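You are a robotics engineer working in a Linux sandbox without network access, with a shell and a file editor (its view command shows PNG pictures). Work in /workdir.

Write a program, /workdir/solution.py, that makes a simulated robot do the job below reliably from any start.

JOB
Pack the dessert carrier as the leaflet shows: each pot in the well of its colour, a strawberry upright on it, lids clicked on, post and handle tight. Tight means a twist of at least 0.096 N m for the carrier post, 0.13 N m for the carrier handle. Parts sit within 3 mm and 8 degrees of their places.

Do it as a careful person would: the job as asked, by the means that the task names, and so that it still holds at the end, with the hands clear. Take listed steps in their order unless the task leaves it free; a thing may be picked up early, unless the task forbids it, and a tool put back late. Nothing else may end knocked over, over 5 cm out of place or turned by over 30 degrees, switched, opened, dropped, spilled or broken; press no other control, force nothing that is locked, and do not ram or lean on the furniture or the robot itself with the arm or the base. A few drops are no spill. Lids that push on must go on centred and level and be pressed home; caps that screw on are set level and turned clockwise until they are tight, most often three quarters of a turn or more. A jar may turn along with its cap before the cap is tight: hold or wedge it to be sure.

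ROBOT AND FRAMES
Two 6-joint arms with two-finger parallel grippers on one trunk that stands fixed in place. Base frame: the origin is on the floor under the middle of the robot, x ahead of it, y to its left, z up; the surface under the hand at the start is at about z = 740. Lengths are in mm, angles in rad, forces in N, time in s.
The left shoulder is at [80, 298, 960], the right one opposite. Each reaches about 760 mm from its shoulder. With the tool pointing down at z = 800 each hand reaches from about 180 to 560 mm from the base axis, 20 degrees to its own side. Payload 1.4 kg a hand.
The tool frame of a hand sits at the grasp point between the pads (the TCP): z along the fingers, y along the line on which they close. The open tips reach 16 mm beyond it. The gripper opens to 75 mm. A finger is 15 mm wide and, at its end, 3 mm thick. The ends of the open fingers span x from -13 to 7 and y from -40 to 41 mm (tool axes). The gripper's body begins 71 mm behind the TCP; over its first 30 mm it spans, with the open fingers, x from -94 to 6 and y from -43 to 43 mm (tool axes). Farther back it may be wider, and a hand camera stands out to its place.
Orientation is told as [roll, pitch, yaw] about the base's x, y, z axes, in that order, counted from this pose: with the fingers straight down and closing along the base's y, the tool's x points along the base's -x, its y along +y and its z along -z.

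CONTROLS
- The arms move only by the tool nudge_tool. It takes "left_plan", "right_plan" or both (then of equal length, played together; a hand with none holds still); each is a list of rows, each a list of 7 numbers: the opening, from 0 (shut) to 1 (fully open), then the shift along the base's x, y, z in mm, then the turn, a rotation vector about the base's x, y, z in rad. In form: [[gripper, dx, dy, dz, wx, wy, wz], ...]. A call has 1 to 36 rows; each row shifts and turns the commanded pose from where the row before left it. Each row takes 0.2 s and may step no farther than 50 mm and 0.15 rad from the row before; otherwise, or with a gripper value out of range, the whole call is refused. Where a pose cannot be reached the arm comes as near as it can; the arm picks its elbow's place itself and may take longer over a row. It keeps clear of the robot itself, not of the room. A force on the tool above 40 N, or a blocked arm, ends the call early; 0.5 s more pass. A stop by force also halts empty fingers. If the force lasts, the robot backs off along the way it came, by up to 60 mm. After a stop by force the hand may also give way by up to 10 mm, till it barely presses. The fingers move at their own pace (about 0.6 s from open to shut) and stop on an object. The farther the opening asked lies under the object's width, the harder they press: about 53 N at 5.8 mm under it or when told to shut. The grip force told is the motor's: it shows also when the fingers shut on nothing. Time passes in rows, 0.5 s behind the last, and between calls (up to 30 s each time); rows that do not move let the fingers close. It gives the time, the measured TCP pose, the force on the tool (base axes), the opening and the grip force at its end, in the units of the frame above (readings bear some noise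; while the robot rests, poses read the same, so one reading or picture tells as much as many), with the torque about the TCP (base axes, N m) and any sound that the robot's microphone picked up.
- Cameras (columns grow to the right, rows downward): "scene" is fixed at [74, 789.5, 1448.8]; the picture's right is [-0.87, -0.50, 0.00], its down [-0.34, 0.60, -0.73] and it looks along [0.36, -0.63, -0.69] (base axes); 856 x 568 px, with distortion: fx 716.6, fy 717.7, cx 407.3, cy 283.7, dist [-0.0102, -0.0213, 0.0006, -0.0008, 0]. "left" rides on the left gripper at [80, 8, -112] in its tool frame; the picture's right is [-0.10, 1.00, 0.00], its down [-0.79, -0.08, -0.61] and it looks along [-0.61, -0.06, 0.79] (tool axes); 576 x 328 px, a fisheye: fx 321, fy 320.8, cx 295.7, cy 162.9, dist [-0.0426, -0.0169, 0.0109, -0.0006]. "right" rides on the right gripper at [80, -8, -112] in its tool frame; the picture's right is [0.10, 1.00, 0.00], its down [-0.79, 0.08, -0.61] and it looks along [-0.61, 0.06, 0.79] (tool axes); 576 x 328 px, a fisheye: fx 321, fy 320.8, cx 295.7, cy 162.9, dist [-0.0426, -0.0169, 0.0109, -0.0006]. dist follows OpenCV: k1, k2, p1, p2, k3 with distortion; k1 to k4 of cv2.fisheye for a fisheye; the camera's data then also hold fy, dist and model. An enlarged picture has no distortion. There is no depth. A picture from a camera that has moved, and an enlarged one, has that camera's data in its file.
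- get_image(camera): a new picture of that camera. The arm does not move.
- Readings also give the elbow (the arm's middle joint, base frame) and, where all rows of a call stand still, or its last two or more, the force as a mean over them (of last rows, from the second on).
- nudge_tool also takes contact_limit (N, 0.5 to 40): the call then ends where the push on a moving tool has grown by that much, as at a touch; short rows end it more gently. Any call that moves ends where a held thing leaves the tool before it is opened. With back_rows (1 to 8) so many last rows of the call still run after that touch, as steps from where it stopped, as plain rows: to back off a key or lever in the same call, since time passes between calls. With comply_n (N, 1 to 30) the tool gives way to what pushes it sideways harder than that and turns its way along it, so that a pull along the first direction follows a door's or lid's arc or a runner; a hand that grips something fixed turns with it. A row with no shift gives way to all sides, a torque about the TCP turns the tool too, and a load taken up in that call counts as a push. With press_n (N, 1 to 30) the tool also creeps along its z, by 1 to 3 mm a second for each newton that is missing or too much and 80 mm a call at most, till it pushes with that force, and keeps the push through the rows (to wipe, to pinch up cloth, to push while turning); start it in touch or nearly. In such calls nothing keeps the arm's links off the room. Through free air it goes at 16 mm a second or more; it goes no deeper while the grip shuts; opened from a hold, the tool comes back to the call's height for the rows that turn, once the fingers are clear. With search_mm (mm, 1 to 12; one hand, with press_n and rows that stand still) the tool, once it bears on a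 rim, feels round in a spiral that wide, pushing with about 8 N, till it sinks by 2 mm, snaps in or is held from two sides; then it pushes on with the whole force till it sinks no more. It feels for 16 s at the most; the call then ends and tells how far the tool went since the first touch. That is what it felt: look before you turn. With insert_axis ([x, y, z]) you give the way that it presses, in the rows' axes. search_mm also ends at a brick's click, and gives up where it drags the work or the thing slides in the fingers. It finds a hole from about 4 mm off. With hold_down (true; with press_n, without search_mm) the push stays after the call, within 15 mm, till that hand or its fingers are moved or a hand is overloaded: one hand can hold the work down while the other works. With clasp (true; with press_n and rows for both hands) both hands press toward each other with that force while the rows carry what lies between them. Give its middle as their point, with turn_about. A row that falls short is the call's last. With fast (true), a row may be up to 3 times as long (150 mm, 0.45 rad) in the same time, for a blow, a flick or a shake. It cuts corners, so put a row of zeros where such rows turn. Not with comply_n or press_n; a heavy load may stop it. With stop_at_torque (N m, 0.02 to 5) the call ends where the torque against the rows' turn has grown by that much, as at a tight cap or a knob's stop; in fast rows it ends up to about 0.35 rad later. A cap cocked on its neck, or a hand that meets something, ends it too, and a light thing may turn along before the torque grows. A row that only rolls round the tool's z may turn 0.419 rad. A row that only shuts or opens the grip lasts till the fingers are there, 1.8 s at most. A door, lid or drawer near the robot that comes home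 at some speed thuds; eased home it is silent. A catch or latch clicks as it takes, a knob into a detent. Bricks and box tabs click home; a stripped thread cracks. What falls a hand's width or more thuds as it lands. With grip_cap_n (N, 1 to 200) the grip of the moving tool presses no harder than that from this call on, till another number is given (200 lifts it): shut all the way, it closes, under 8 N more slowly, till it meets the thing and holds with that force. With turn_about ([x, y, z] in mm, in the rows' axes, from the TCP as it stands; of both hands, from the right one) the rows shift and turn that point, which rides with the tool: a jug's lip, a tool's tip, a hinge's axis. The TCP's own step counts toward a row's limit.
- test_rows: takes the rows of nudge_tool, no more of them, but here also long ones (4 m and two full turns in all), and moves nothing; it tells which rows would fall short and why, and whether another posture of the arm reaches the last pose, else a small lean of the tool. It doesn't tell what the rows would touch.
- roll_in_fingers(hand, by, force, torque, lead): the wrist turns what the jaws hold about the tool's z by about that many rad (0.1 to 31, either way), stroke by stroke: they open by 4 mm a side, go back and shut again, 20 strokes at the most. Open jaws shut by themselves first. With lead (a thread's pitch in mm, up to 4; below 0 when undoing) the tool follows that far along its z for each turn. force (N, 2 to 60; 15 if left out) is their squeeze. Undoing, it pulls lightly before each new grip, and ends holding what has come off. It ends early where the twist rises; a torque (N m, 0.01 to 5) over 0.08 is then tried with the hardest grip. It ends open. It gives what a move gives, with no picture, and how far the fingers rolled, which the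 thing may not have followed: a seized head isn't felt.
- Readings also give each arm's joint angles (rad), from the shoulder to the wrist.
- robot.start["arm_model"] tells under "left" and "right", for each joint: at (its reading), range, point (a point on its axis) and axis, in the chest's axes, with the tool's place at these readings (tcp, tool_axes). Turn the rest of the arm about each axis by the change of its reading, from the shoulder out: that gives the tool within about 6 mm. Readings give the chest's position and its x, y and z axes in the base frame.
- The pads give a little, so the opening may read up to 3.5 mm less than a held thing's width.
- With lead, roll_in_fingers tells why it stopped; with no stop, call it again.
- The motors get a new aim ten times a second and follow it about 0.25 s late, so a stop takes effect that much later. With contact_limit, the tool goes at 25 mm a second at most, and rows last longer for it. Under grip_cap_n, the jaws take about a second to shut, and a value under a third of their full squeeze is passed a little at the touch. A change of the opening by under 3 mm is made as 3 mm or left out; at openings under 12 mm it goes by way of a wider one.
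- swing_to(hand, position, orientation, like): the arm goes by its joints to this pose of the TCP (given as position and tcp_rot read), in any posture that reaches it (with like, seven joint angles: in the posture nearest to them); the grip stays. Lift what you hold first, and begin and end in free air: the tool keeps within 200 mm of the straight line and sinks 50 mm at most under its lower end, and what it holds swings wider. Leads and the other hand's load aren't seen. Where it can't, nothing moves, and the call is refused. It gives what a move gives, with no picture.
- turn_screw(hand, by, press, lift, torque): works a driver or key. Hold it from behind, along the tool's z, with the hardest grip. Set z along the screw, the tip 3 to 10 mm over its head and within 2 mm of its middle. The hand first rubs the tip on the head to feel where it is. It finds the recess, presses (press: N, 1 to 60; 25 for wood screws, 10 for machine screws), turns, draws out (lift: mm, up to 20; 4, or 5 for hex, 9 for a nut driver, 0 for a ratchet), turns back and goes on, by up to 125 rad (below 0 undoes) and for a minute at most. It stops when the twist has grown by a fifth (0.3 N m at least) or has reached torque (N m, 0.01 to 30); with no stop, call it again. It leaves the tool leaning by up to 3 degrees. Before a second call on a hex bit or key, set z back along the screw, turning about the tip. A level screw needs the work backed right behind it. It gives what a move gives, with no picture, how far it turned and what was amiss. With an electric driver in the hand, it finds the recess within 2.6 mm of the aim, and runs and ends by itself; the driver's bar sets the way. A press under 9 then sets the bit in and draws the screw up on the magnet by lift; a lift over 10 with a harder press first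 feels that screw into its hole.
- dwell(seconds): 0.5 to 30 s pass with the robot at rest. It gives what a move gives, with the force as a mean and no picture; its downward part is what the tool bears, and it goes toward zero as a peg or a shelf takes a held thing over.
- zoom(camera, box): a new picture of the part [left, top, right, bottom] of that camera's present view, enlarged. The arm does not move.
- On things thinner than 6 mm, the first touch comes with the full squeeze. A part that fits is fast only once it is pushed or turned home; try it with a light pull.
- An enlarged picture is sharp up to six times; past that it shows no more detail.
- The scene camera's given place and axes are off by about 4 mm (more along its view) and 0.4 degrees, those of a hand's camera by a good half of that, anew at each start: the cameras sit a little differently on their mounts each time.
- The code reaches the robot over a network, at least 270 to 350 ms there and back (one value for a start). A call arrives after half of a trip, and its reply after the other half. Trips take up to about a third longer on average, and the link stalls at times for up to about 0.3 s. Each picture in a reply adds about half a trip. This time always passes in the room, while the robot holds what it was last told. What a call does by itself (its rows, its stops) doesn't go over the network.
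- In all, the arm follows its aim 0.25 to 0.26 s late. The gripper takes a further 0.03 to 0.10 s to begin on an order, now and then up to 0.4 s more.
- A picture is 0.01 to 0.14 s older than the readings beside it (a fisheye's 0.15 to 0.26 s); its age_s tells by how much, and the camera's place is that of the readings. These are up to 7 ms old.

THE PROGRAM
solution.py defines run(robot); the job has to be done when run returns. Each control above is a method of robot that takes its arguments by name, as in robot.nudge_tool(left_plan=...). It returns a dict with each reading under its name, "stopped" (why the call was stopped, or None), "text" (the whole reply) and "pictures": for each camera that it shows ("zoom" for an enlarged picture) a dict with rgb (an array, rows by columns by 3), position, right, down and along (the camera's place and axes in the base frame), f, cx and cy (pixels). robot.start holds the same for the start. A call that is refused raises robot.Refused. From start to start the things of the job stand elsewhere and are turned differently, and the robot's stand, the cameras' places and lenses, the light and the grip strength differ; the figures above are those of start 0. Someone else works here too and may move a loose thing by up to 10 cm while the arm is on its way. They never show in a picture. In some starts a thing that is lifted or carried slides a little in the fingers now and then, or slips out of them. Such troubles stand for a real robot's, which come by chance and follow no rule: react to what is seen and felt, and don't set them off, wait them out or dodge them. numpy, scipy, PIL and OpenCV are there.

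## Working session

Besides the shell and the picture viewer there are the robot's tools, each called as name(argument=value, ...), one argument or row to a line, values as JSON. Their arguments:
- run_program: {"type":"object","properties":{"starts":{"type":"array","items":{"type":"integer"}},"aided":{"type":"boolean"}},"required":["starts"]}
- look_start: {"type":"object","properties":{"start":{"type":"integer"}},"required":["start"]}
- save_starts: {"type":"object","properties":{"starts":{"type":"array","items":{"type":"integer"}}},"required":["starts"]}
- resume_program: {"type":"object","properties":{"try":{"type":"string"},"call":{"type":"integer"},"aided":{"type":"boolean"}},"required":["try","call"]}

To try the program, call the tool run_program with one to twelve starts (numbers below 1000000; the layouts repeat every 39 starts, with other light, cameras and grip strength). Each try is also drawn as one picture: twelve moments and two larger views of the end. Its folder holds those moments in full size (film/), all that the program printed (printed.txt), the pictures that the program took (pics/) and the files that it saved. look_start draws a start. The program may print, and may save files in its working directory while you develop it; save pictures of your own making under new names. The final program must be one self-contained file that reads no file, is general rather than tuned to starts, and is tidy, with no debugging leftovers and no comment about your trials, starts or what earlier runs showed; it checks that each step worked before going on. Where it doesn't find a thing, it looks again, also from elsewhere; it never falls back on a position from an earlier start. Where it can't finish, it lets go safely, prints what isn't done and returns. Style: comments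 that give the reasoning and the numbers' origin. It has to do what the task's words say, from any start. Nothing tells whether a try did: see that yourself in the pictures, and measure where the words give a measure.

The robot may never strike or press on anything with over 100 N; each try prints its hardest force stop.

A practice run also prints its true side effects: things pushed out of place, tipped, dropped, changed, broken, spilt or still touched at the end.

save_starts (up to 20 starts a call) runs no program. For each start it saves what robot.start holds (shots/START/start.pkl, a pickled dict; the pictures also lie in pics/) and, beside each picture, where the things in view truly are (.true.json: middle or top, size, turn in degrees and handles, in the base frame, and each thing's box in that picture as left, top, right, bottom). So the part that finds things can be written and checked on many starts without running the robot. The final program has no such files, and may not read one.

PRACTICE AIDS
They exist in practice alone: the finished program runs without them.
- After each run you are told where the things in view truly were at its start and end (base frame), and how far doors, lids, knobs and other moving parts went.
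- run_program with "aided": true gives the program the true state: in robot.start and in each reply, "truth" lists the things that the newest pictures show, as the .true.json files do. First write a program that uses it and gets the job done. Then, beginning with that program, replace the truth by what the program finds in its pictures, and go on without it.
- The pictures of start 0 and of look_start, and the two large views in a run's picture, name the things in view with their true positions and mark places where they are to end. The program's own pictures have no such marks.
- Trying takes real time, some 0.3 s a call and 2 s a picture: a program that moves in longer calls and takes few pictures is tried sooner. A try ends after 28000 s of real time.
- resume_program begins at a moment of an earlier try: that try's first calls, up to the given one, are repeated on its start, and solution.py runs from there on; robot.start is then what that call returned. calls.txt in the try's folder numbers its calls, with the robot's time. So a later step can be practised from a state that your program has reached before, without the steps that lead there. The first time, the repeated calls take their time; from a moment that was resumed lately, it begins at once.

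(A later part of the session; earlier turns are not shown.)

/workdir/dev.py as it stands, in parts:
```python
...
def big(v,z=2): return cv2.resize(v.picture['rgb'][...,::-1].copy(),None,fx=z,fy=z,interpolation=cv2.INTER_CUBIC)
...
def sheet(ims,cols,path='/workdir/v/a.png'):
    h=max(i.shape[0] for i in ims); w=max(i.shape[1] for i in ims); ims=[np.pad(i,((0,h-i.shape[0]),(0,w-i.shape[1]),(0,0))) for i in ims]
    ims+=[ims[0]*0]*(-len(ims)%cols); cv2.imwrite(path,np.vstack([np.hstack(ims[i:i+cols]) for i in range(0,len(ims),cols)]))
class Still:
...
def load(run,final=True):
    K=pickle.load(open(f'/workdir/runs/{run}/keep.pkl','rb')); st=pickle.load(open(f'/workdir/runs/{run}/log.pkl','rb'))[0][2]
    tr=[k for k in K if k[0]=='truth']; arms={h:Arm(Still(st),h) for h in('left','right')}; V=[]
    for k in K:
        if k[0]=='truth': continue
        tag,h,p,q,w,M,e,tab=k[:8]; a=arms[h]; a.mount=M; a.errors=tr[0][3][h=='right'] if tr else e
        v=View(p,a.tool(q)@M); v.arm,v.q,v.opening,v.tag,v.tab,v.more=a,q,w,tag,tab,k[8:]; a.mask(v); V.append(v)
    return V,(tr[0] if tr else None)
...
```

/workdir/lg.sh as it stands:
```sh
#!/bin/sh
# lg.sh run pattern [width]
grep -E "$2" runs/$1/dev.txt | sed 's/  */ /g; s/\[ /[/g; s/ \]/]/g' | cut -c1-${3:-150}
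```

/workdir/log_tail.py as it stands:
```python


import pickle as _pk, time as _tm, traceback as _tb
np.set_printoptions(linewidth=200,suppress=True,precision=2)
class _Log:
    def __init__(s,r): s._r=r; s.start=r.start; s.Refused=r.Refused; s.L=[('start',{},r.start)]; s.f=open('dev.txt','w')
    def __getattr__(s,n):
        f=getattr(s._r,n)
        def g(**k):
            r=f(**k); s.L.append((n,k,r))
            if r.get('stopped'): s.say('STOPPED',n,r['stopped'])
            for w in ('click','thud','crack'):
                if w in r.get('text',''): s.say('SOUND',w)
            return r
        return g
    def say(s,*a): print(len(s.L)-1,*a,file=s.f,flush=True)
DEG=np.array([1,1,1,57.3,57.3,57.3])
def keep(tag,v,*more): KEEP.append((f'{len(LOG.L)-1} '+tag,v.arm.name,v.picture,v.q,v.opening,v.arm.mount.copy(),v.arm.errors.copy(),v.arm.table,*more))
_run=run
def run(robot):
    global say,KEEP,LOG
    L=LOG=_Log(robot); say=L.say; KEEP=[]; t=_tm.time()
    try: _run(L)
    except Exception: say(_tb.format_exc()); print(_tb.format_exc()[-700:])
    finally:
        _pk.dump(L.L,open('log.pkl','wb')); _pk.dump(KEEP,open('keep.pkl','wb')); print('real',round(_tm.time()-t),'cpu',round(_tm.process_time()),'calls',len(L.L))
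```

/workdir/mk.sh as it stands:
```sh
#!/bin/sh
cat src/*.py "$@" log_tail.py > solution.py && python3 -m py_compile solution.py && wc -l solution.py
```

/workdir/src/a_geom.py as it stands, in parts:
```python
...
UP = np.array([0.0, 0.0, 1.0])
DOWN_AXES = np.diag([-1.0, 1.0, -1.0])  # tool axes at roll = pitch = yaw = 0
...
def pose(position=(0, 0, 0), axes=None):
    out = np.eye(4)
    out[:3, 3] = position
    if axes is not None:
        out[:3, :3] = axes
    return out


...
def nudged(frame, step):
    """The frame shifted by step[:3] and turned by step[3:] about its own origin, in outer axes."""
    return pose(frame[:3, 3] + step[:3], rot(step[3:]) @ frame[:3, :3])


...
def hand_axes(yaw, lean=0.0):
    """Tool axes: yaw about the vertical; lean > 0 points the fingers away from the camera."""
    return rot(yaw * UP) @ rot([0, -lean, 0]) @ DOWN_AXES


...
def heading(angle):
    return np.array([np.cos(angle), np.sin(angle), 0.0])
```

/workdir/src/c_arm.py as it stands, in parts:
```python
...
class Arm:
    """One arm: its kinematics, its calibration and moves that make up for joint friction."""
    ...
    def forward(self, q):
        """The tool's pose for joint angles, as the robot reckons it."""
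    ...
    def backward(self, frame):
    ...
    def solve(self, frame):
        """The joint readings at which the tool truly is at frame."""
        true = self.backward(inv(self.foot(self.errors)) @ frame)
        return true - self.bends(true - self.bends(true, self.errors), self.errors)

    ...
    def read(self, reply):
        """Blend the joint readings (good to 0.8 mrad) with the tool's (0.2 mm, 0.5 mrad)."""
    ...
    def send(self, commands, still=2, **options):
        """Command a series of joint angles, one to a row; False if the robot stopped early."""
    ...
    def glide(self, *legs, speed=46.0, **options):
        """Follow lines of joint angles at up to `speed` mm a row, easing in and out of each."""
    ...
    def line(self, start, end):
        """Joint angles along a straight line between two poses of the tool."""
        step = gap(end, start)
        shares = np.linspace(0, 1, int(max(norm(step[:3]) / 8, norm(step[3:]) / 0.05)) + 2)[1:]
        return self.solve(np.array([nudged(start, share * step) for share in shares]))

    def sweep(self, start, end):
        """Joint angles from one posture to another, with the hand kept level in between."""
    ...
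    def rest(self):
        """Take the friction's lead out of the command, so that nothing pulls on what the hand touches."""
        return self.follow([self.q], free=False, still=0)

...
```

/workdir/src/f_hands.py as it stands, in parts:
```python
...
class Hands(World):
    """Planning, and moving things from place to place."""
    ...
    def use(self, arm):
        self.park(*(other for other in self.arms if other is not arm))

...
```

```bash
cd /workdir && cat >> dev.py <<'E'

def history(run,name):
    L=pickle.load(open(f'/workdir/runs/{run}/log.pkl','rb')); a=Arm(Still(L[0][2]),name); C=a.forward(a.q); H=[]
    for i,(n,k,r) in enumerate(L):
        if n=='swing_to' and k['hand']==name: C=pose(k['position'],Rotation.from_euler('xyz',k['orientation']).as_matrix()@DOWN_AXES)
        if n=='nudge_tool' and name+'_plan' in k:
            rows=[]
            for row in k[name+'_plan']: C=nudged(C,np.array(row[1:])); rows.append(a.backward(C))
            a.read(r); H.append((i,np.array(rows),a.q.copy(),a.width,a.force,a.torque))
    return a,H
E
cat > t_h.py <<'E'
exec(open('dev.py').read())
np.set_printoptions(precision=0,formatter={'float':lambda x:f'{x:4.0f}'})
a,H=history('011_start8','left')
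for (i,R,q,w,F,T),(_,R0,q0,*_) in zip(H[1:],H):
    if 190<i<200 or 205<i<224 or 258<i<266 or 283<i<290: print(i,len(R),'dc',(R[-1]-R0[-1])*1e3,'dq',(q-q0)*1e3,'lag',(R[-1]-q)*1e3,int(w),F)
E
python3 t_h.py; ./lg.sh 011_start8 'grip post|turn[0-3]' 175 | head -12
```

```text
191 25 dc [1153   81 -628  529  -22   55] dq [1152   87 -653  548  -20   46] lag [   1  -40    7  -15   -3    7] 53 [   3   -2   -0]
193 7 dc [ -13  -27  163 -149   24  -19] dq [  -7  -34  168 -153   12   -7] lag [  -5  -33    2  -10    9   -5] 53 [   2   -2   -1]
194 4 dc [   6   -1   26  -24  -23    4] dq [   2   -1   24  -25   -3    2] lag [  -1  -33    4   -9  -10   -2] 53 [   2   -2   -1]
195 4 dc [   2   28   18  -16   26    2] dq [   1    2   24  -15    3   -1] lag [  -0   -7   -3  -10   13    0] 53 [   1    0   -2]
196 4 dc [   1    2    2  -10    2   -1] dq [  -1   -0    1   -1    1    1] lag [   1   -4   -1  -19   14   -2] 53 [  -0    1   -2]
197 4 dc [  -1   -0    1  -10  -14    1] dq [  -0   -1    1  -13   -3   -0] lag [   1   -4   -1  -16    3   -0] 53 [  -0    0   -2]
198 23 dc [  -0   48  383 -425  -19   -0] dq [   1   17  367 -443   -0   -2] lag [   0   27   16    3  -15    1] 53 [   1   -0    5]
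199 1 dc [   0  -31  -20   -4   15   -2] dq [  -2   -1   -1    0    2    0] lag [   2   -3   -3   -1   -2   -1] 53 [  -1    0    1]
206 5 dc [  -5  -37   23   -8   23   -9] dq [  -2   -2   -3    2    3   -0] lag [   3   -2   -2  -14   11   -0] 75 [  -1    0    0]
207 5 dc [  -2   -2   -3   -4  -30   -0] dq [  -1    0   -3   -1  -10   -0] lag [   2   -5   -2  -17   -9   -0] 75 [  -1    0    1]
209 6 dc [  -1  117  -95   -4   28  -11] dq [  -1   88  -85  -14    8   -2] lag [   1   24  -12   -7   11   -9] 75 [  -3    2    1]
210 5 dc [  -1  -29    6   35  -27    8] dq [   1   -1   -2   15   -6   -1] lag [  -0   -4   -3   13  -10    0] 75 [   2   -0    1]
211 5 dc [   1   -1   -2   11   25   -1] dq [  -1   -0   -1   18    2   -1] lag [   2   -5   -4    6   13    0] 75 [  -0    0   -1]
212 1 dc [  -1   -0   -1   -7  -13   -1] dq [   2   -0   -1    1    1    2] lag [  -1   -5   -4   -2   -1   -2] 75 [  -1   -1    0]
213 1 dc [   0    0    0    0    0    0] dq [  -1   -0   -0    0    0   -1] lag [  -1   -5   -4   -2   -1   -1] 53 [  -1    0   -1]
214 1 dc [   0    0    0    0    0    0] dq [   0    0    0    0    0    0] lag [  -1   -5   -4   -2   -1   -1] 53 [  -0    1   -0]
215 7 dc [  -5  -69  -78  115    1   -8] dq [  -3  -39  -58  107    0   -1] lag [  -3  -35  -24    6   -0   -8] 53 [  -1    1   -2]
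216 13 dc [ 262 -501  846 -262 -260 -638] dq [ 252 -497  805 -239 -246 -642] lag [   8  -39   16  -17  -14   -5] 53 [   2   -2   -2]
218 5 dc [   9   65   18  -32   27   19] dq [  10   12   26  -34    6    4] lag [   7   14    7  -15    8   11] 53 [   1    0    0]
219 4 dc [  -6    2    2  -17  -23  -11] dq [  -2    6    1  -16   -5   -2] lag [   3   10    9  -16  -10    1] 53 [   0    0   -0]
220 4 dc [  -2    4    4   -9   -3   -2] dq [  -0    2    1   -1   -0   -1] lag [   1   13   11  -24  -13    1] 53 [  -1   -0   -0]
221 4 dc [  -0    5    4  -11   -3   -1] dq [  -1    3    1  -13   -7    1] lag [   2   14   14  -22   -9   -1] 53 [   0   -0   -0]
222 4 dc [  -1    3    3   30    9    1] dq [  -1    1   11    1   -0   -0] lag [   1   17    6    6    0    0] 53 [  -0   -0    1]
223 7 dc [  -1   35   29  -70    2   -0] dq [   2   36   14  -54    3    1] lag [  -1   16   21  -10   -1   -2] 53 [  -0    0    2]
260 5 dc [  -5  -60   45  -41    2  -16] dq [  -3   -2   40  -34    0   -5] lag [  -2  -36   12  -21   15   -8] 53 [   2   -1   -1]
261 4 dc [   3   65   14  -21  -30   10] dq [   2    5   25  -34   -4    2] lag [  -1   24    1   -8  -11   -0] 53 [   0    0    0]
262 4 dc [   2    1    3   -4   29    2] dq [   1    7    0    0    6   -1] lag [   0   18    3  -12   11    3] 53 [  -1    1   -0]
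263 4 dc [   1    1   -1   -3  -11   -1] dq [   0    5   -0   -0   -2    2] lag [   1   14    3  -15    3   -0] 53 [  -1    2   -0]
264 4 dc [   0    1   -0   -9   12    2] dq [  -2    0   -0   -8    2   -1] lag [   2   14    2  -16   13    2] 53 [  -1    1   -1]
265 7 dc [  -1   25   30  -35  -28   -1] dq [   1   20   12  -32   -4    1] lag [   0   20   21  -18  -11    1] 53 [  -0   -0    5]
285 5 dc [   2  -54   55  -51   22   14] dq [   2  -10   58  -50    4    3] lag [   4  -39    9  -16   13    9] 53 [   3   -2   -1]
286 4 dc [  -3   64   10  -16  -12   -7] dq [  -3    3   25  -25   -2   -1] lag [   4   22   -6   -7    3    3] 53 [  -1    0    0]
287 4 dc [  -3    1    2  -11  -19   -1] dq [  -1   -0    9  -16  -12   -1] lag [   2   22  -14   -3   -4    3] 53 [   1   -0   -1]
288 4 dc [  -1  -30    4   -5   20   -1] dq [  -1   -2    0   -1    3   -0] lag [   2   -6  -10   -7   13    2] 53 [   0    0   -1]
289 7 dc [  -0   54   43  -46  -24   -0] dq [   0   18   29  -48   -2    0] lag [   1   30    4   -4   -9    2] 53 [   1    0    5]
50 grip post 16.9 30.8 -0.0 [24.94 0.05 84.07]
60 turn0 200 [-0.88 -0.47 9.77 0.04 0.35 0.28] lag [-2.95 33.41 -1.37 4.98 -3.79 19.01] F [-2.4 -1.3 3.] T [0.05 -0.07 0.06] 16.6 29.1
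70 grip post 17.0 15.0 -0.2 [25.07 -0.01 86.77]
71 turn1 400 [0.55 -3.27 8.47 -0.54 -0.11 0.39] lag [9.89 25.85 -13.4 9.77 -17.51 19.45] F [0.1 -2. 1.1] T [-0.06 0.05 0.04] 17.0 13.8
79 grip post 17.0 12.8 0.1 [25.84 0.52 88.45]
80 turn2 600 [-0.17 -1.25 8.23 0.08 0.12 0.37] lag [-1.9 28.86 -16.43 14.03 -6.85 21.71] F [-1.3 -1. 1.2] T [-0.04 0.06 0.02] 17.2 13.1
87 grip post 17.2 12.7 -0.0 [25.86 0.87 91.51]
88 turn3 800 [-0.85 -0.92 7.77 -0.09 0.31 -0.04] lag [-3.93 24.29 -7.76 3.03 -6.55 12.81] F [-1.7 -1.3 0.4] T [0.01 0.06 0.06] 17.2 13.9
96 grip post 17.2 13.2 -0.3 [26.39 1.1 94.09]
104 grip post 17.0 13.7 -0.0 [26.46 1.43 95.99]
118 grip post 7.2 9.6 0.2 [25.79 1.82 99.82]
133 grip post 6.9 15.2 -0.2 [24.65 1.6 101.63]
```

```bash
cd /workdir && cat > ex8.py <<'E'

def run(robot):
    W=Hands(robot); a=W.arms[0]
    T=pose(a.root*[1,1,0]+430*heading(-.2)+930*UP,hand_axes(-.2,.26)); a.glide(a.sweep(a.q,a.solve(T))); a.rest()
    for j,n in((1,26),(2,26),(3,20),(4,16)):
        c=a.command.copy()
        for way in(1,-1):
            for k in range(n):
                c[j]+=way*(.003 if k>2 else (.008 if j==1 else .004)*(1+(way<0))); a.send([c.copy()],still=0 if k%2 else 1)
        a.rest()
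    c=a.command.copy()
    for j in (2,3):
      for step in (.02,.01,.01,.01,.02,.02,.02,.04,.04):
        c[j]+=step*(1 if j==2 else -1); a.send([c.copy()],still=0); a.send([c.copy()],still=4)
E
./mk.sh ex8.py
```

```text
1475 solution.py
```

run_program(
  starts=[8,9],
)

```text
start 8: the program ran to its end; ended at 266 s after 218 calls; force stops 0; side effects: none; picture: runs/012_start8/film.png
truly, at the start (base frame, mm): carrier base middle [375.0, -35.0, 754.0], turned -55.0 degrees; strawberry fluff pot middle [319.0, 392.0, 770.0], turned 106.0 degrees; small strawberry middle [405.0, 167.0, 755.0], turned 113.0 degrees; lemon fluff pot middle [532.0, 290.0, 770.0], turned -57.0 degrees; small strawberry middle [331.0, 208.0, 761.0], turned -43.0 degrees; chocolate fluff pot middle [530.0, 202.0, 770.0], turned 109.0 degrees; small strawberry middle [406.0, 347.0, 755.0], turned 98.0 degrees; blueberry fluff pot middle [566.0, 83.0, 770.0], turned -14.0 degrees; small strawberry middle [240.0, 144.0, 755.0], turned 15.0 degrees; cool pack middle [466.0, 431.0, 774.0], turned -56.0 degrees; keeper disc middle [560.0, -286.0, 749.0], turned -91.0 degrees; dome lid middle [241.0, -230.0, 759.0], turned 107.0 degrees; dome lid middle [282.0, -340.0, 759.0], turned -97.0 degrees; dome lid middle [380.0, -216.0, 759.0], turned -90.0 degrees; dome lid middle [405.0, -320.0, 759.0], turned 50.0 degrees; carrier post middle [358.0, -481.0, 808.0], turned -71.0 degrees
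truly, at the end (base frame, mm): carrier base middle [375.0, -35.0, 754.0], turned -55.0 degrees; strawberry fluff pot middle [319.0, 392.0, 770.0], turned 106.0 degrees; small strawberry middle [405.0, 167.0, 755.0], turned 113.0 degrees; lemon fluff pot middle [532.0, 290.0, 770.0], turned -57.0 degrees; small strawberry middle [331.0, 208.0, 761.0], turned -43.0 degrees; chocolate fluff pot middle [530.0, 202.0, 770.0], turned 109.0 degrees; small strawberry middle [406.0, 347.0, 755.0], turned 98.0 degrees; blueberry fluff pot middle [566.0, 83.0, 770.0], turned -14.0 degrees; small strawberry middle [240.0, 144.0, 755.0], turned 15.0 degrees; cool pack middle [466.0, 431.0, 774.0], turned -56.0 degrees; keeper disc middle [560.0, -286.0, 749.0], turned -91.0 degrees; dome lid middle [241.0, -230.0, 759.0], turned 107.0 degrees; dome lid middle [282.0, -340.0, 759.0], turned -97.0 degrees; dome lid middle [380.0, -216.0, 759.0], turned -90.0 degrees; dome lid middle [405.0, -320.0, 759.0], turned 50.0 degrees; carrier post middle [358.0, -481.0, 808.0], turned -71.0 degrees
real 147 cpu 1 calls 219

start 9: the program ran to its end; ended at 261 s after 218 calls; force stops 0; side effects: none; picture: runs/012_start9/film.png
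truly, at the start (base frame, mm): carrier base middle [410.0, -34.0, 754.0], turned -93.0 degrees; strawberry fluff pot middle [559.0, 314.0, 770.0], turned -58.0 degrees; small strawberry middle [572.0, 199.0, 755.0], turned 103.0 degrees; lemon fluff pot middle [412.0, 286.0, 770.0], turned -98.0 degrees; small strawberry middle [267.0, 46.0, 755.0], turned 15.0 degrees; chocolate fluff pot middle [581.0, 18.0, 770.0], turned -57.0 degrees; small strawberry middle [517.0, 229.0, 755.0], turned -72.0 degrees; blueberry fluff pot middle [431.0, 171.0, 770.0], turned 113.0 degrees; small strawberry middle [230.0, 244.0, 755.0], turned -111.0 degrees; cool pack middle [418.0, 378.0, 774.0], turned -96.0 degrees; keeper disc middle [541.0, -260.0, 749.0], turned -89.0 degrees; dome lid middle [251.0, -215.0, 759.0], turned -32.0 degrees; dome lid middle [390.0, -264.0, 759.0], turned 125.0 degrees; dome lid middle [265.0, -333.0, 759.0], turned -31.0 degrees; dome lid middle [592.0, -95.0, 759.0], turned -9.0 degrees; carrier post middle [356.0, -434.0, 808.0], turned -104.0 degrees
truly, at the end (base frame, mm): carrier base middle [410.0, -34.0, 754.0], turned -93.0 degrees; strawberry fluff pot middle [559.0, 314.0, 770.0], turned -58.0 degrees; small strawberry middle [572.0, 199.0, 755.0], turned 103.0 degrees; lemon fluff pot middle [412.0, 286.0, 770.0], turned -98.0 degrees; small strawberry middle [267.0, 46.0, 755.0], turned 15.0 degrees; chocolate fluff pot middle [581.0, 18.0, 770.0], turned -57.0 degrees; small strawberry middle [517.0, 229.0, 755.0], turned -72.0 degrees; blueberry fluff pot middle [431.0, 171.0, 770.0], turned 113.0 degrees; small strawberry middle [230.0, 244.0, 755.0], turned -111.0 degrees; cool pack middle [418.0, 378.0, 774.0],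 turned -96.0 degrees; keeper disc middle [541.0, -260.0, 749.0], turned -89.0 degrees; dome lid middle [251.0, -215.0, 759.0], turned -32.0 degrees; dome lid middle [390.0, -264.0, 759.0], turned 125.0 degrees; dome lid middle [265.0, -333.0, 759.0], turned -31.0 degrees; dome lid middle [592.0, -95.0, 759.0], turned -9.0 degrees; carrier post middle [356.0, -434.0, 808.0], turned -104.0 degrees
real 142 cpu 1 calls 219
```

```bash
cd /workdir && cat > t_h2.py <<'E'
exec(open('dev.py').read())
try:
    import matplotlib; matplotlib.use('Agg'); import matplotlib.pyplot as plt
except Exception as e: plt=None; print(e)
ims=[]
for s in(8,9):
    a,H=history(f'012_start{s}','left'); C=np.array([h[1][-1] for h in H]); Q=np.array([h[2] for h in H])
    for j in(1,2,3,4):
        im=np.full((230,700,3),255,np.uint8); c=(C[:,j]-Q[0,j])*1e3; q=(Q[:,j]-Q[0,j])*1e3; n=len(c)
        for y in range(-40,41,10): cv2.line(im,(0,115-y*2),(700,115-y*2),(200,200,200) if y else (0,0,0))
        for k in range(1,n):
            for d,col in((c-q,(0,0,255)),(q*.4,(255,0,0))): cv2.line(im,(int((k-1)*3.2),int(115-2*d[k-1])),(int(k*3.2),int(115-2*d[k])),col,1)
        cv2.putText(im,f'{s} j{j}',(5,15),0,.5,(0,0,0)); ims.append(im)
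sheet([ims[k//2+4*(k%2)] for k in range(8)],2)
E
python3 t_h2.py
```

```text
No module named 'matplotlib'
```

View /workdir/v/a.png

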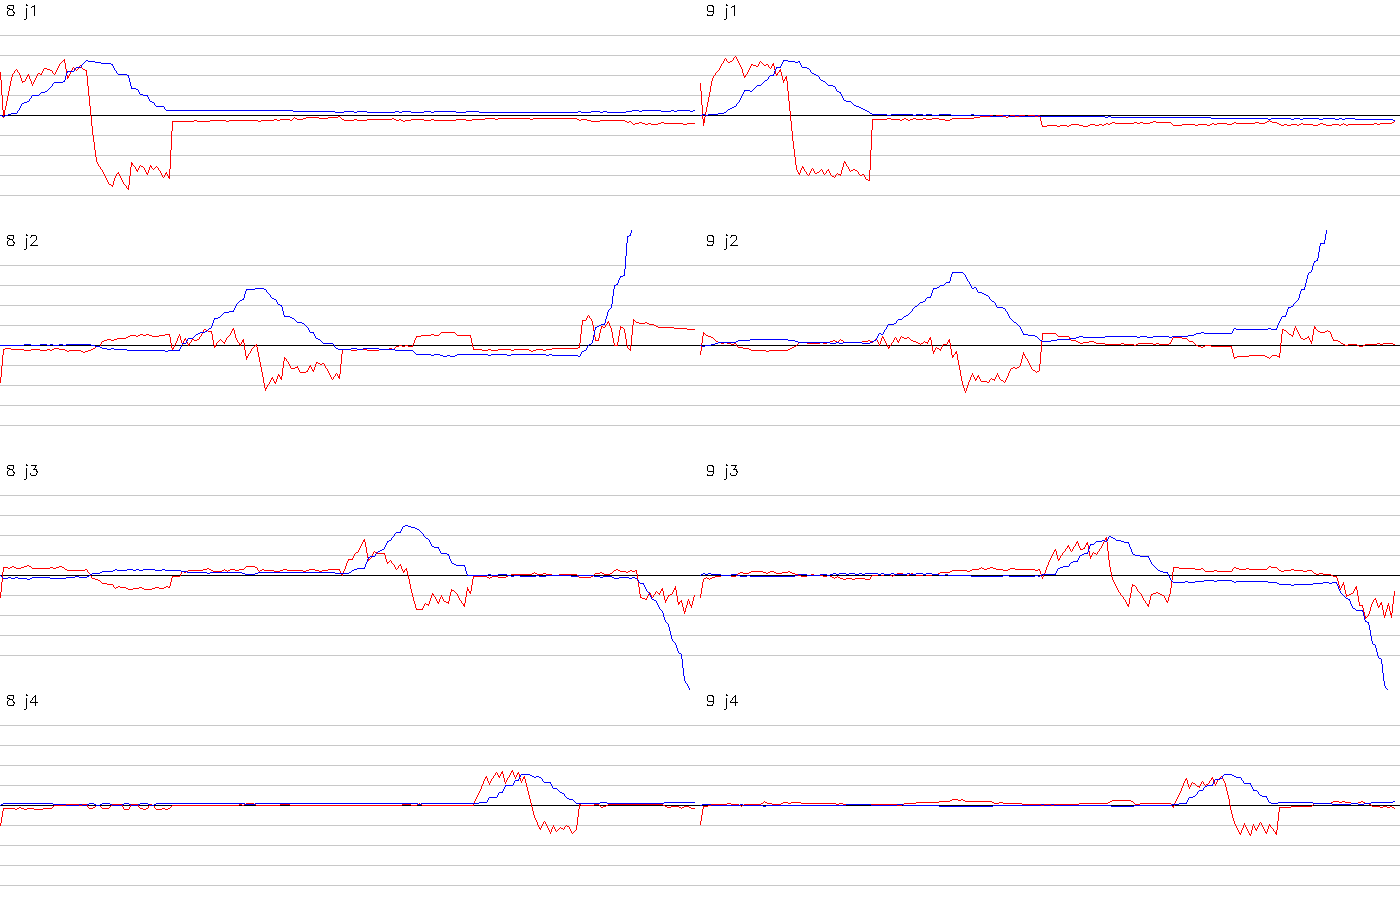

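```bash
cd /workdir && python3 - <<'E'
exec(open('dev.py').read())
for s in (9,2,8):
    L=pickle.load(open(f'runs/011_start{s}/log.pkl','rb')); o=[]; tot=0; last=None; by=None
    for i,(n,k,r) in enumerate(L):
        for t in r.get('truth',[]):
            if t['name']=='carrier post' and i>58:
                if last is not None and t['yaw']!=last: tot+=(last-t['yaw']+20)%360-20; o.append((i,int(tot)))
                last=t['yaw']
    print(s,o[-12:])
a,H=history('011_start8','left')
print([(i,round(w),F[2]) for i,R,q,w,F,T in H if i>185 and w<60 and len(R)>3][:40])
ims=[]
for s,pat in((9,'base'),(2,'base'),(8,'base')):
    V,_=load(f'011_start{s}'); V=[v for v in V if pat in v.tag and v.more[2] and v.more[2][0]!='post']
    ims+=[big(v,1) for v in V]
sheet(ims[:6],2)
E
```

```text
9 [(123, 1140), (124, 1168), (125, 1197), (133, 1222), (134, 1233), (135, 1234), (148, 1241), (149, 1242), (155, 1241), (160, 1242), (161, 1241), (162, 1242)]
2 [(132, 1163), (133, 1192), (134, 1222), (135, 1245), (143, 1249), (144, 1250), (145, 1251), (146, 1250), (147, 1251), (148, 1250), (156, 1251), (158, 1261)]
8 [(71, 399), (80, 599), (88, 799), (97, 998), (105, 1026), (106, 1054), (107, 1083), (108, 1111), (109, 1140), (110, 1168), (111, 1196), (117, 1194)]
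[(190, 53, np.float64(-1.7)), (191, 53, np.float64(-0.2)), (193, 53, np.float64(-0.6)), (194, 53, np.float64(-0.6)), (195, 53, np.float64(-2.2)), (196, 53, np.float64(-1.7)), (197, 53, np.float64(-1.5)), (198, 53, np.float64(5.0)), (215, 53, np.float64(-2.4)), (216, 53, np.float64(-1.8)), (218, 53, np.float64(0.3)), (219, 53, np.float64(-0.4)), (220, 53, np.float64(-0.1)), (221, 53, np.float64(-0.5)), (222, 53, np.float64(0.7)), (223, 53, np.float64(2.2)), (237, 53, np.float64(-2.2)), (238, 53, np.float64(-0.9)), (239, 53, np.float64(-0.5)), (241, 53, np.float64(-0.4)), (242, 53, np.float64(-0.4)), (243, 53, np.float64(-0.1)), (244, 53, np.float64(4.2)), (257, 53, np.float64(-2.6)), (258, 53, np.float64(-0.2)), (260, 53, np.float64(-1.4)), (261, 53, np.float64(0.5)), (262, 53, np.float64(-0.4)), (263, 53, np.float64(-0.3)), (264, 53, np.float64(-1.3)), (265, 53, np.float64(4.8)), (282, 53, np.float64(-2.1)), (283, 53, np.float64(-0.5)), (285, 53, np.float64(-1.4)), (286, 53, np.float64(0.4)), (287, 53, np.float64(-0.6)), (288, 53, np.float64(-1.4)), (289, 53, np.float64(5.0))]
```

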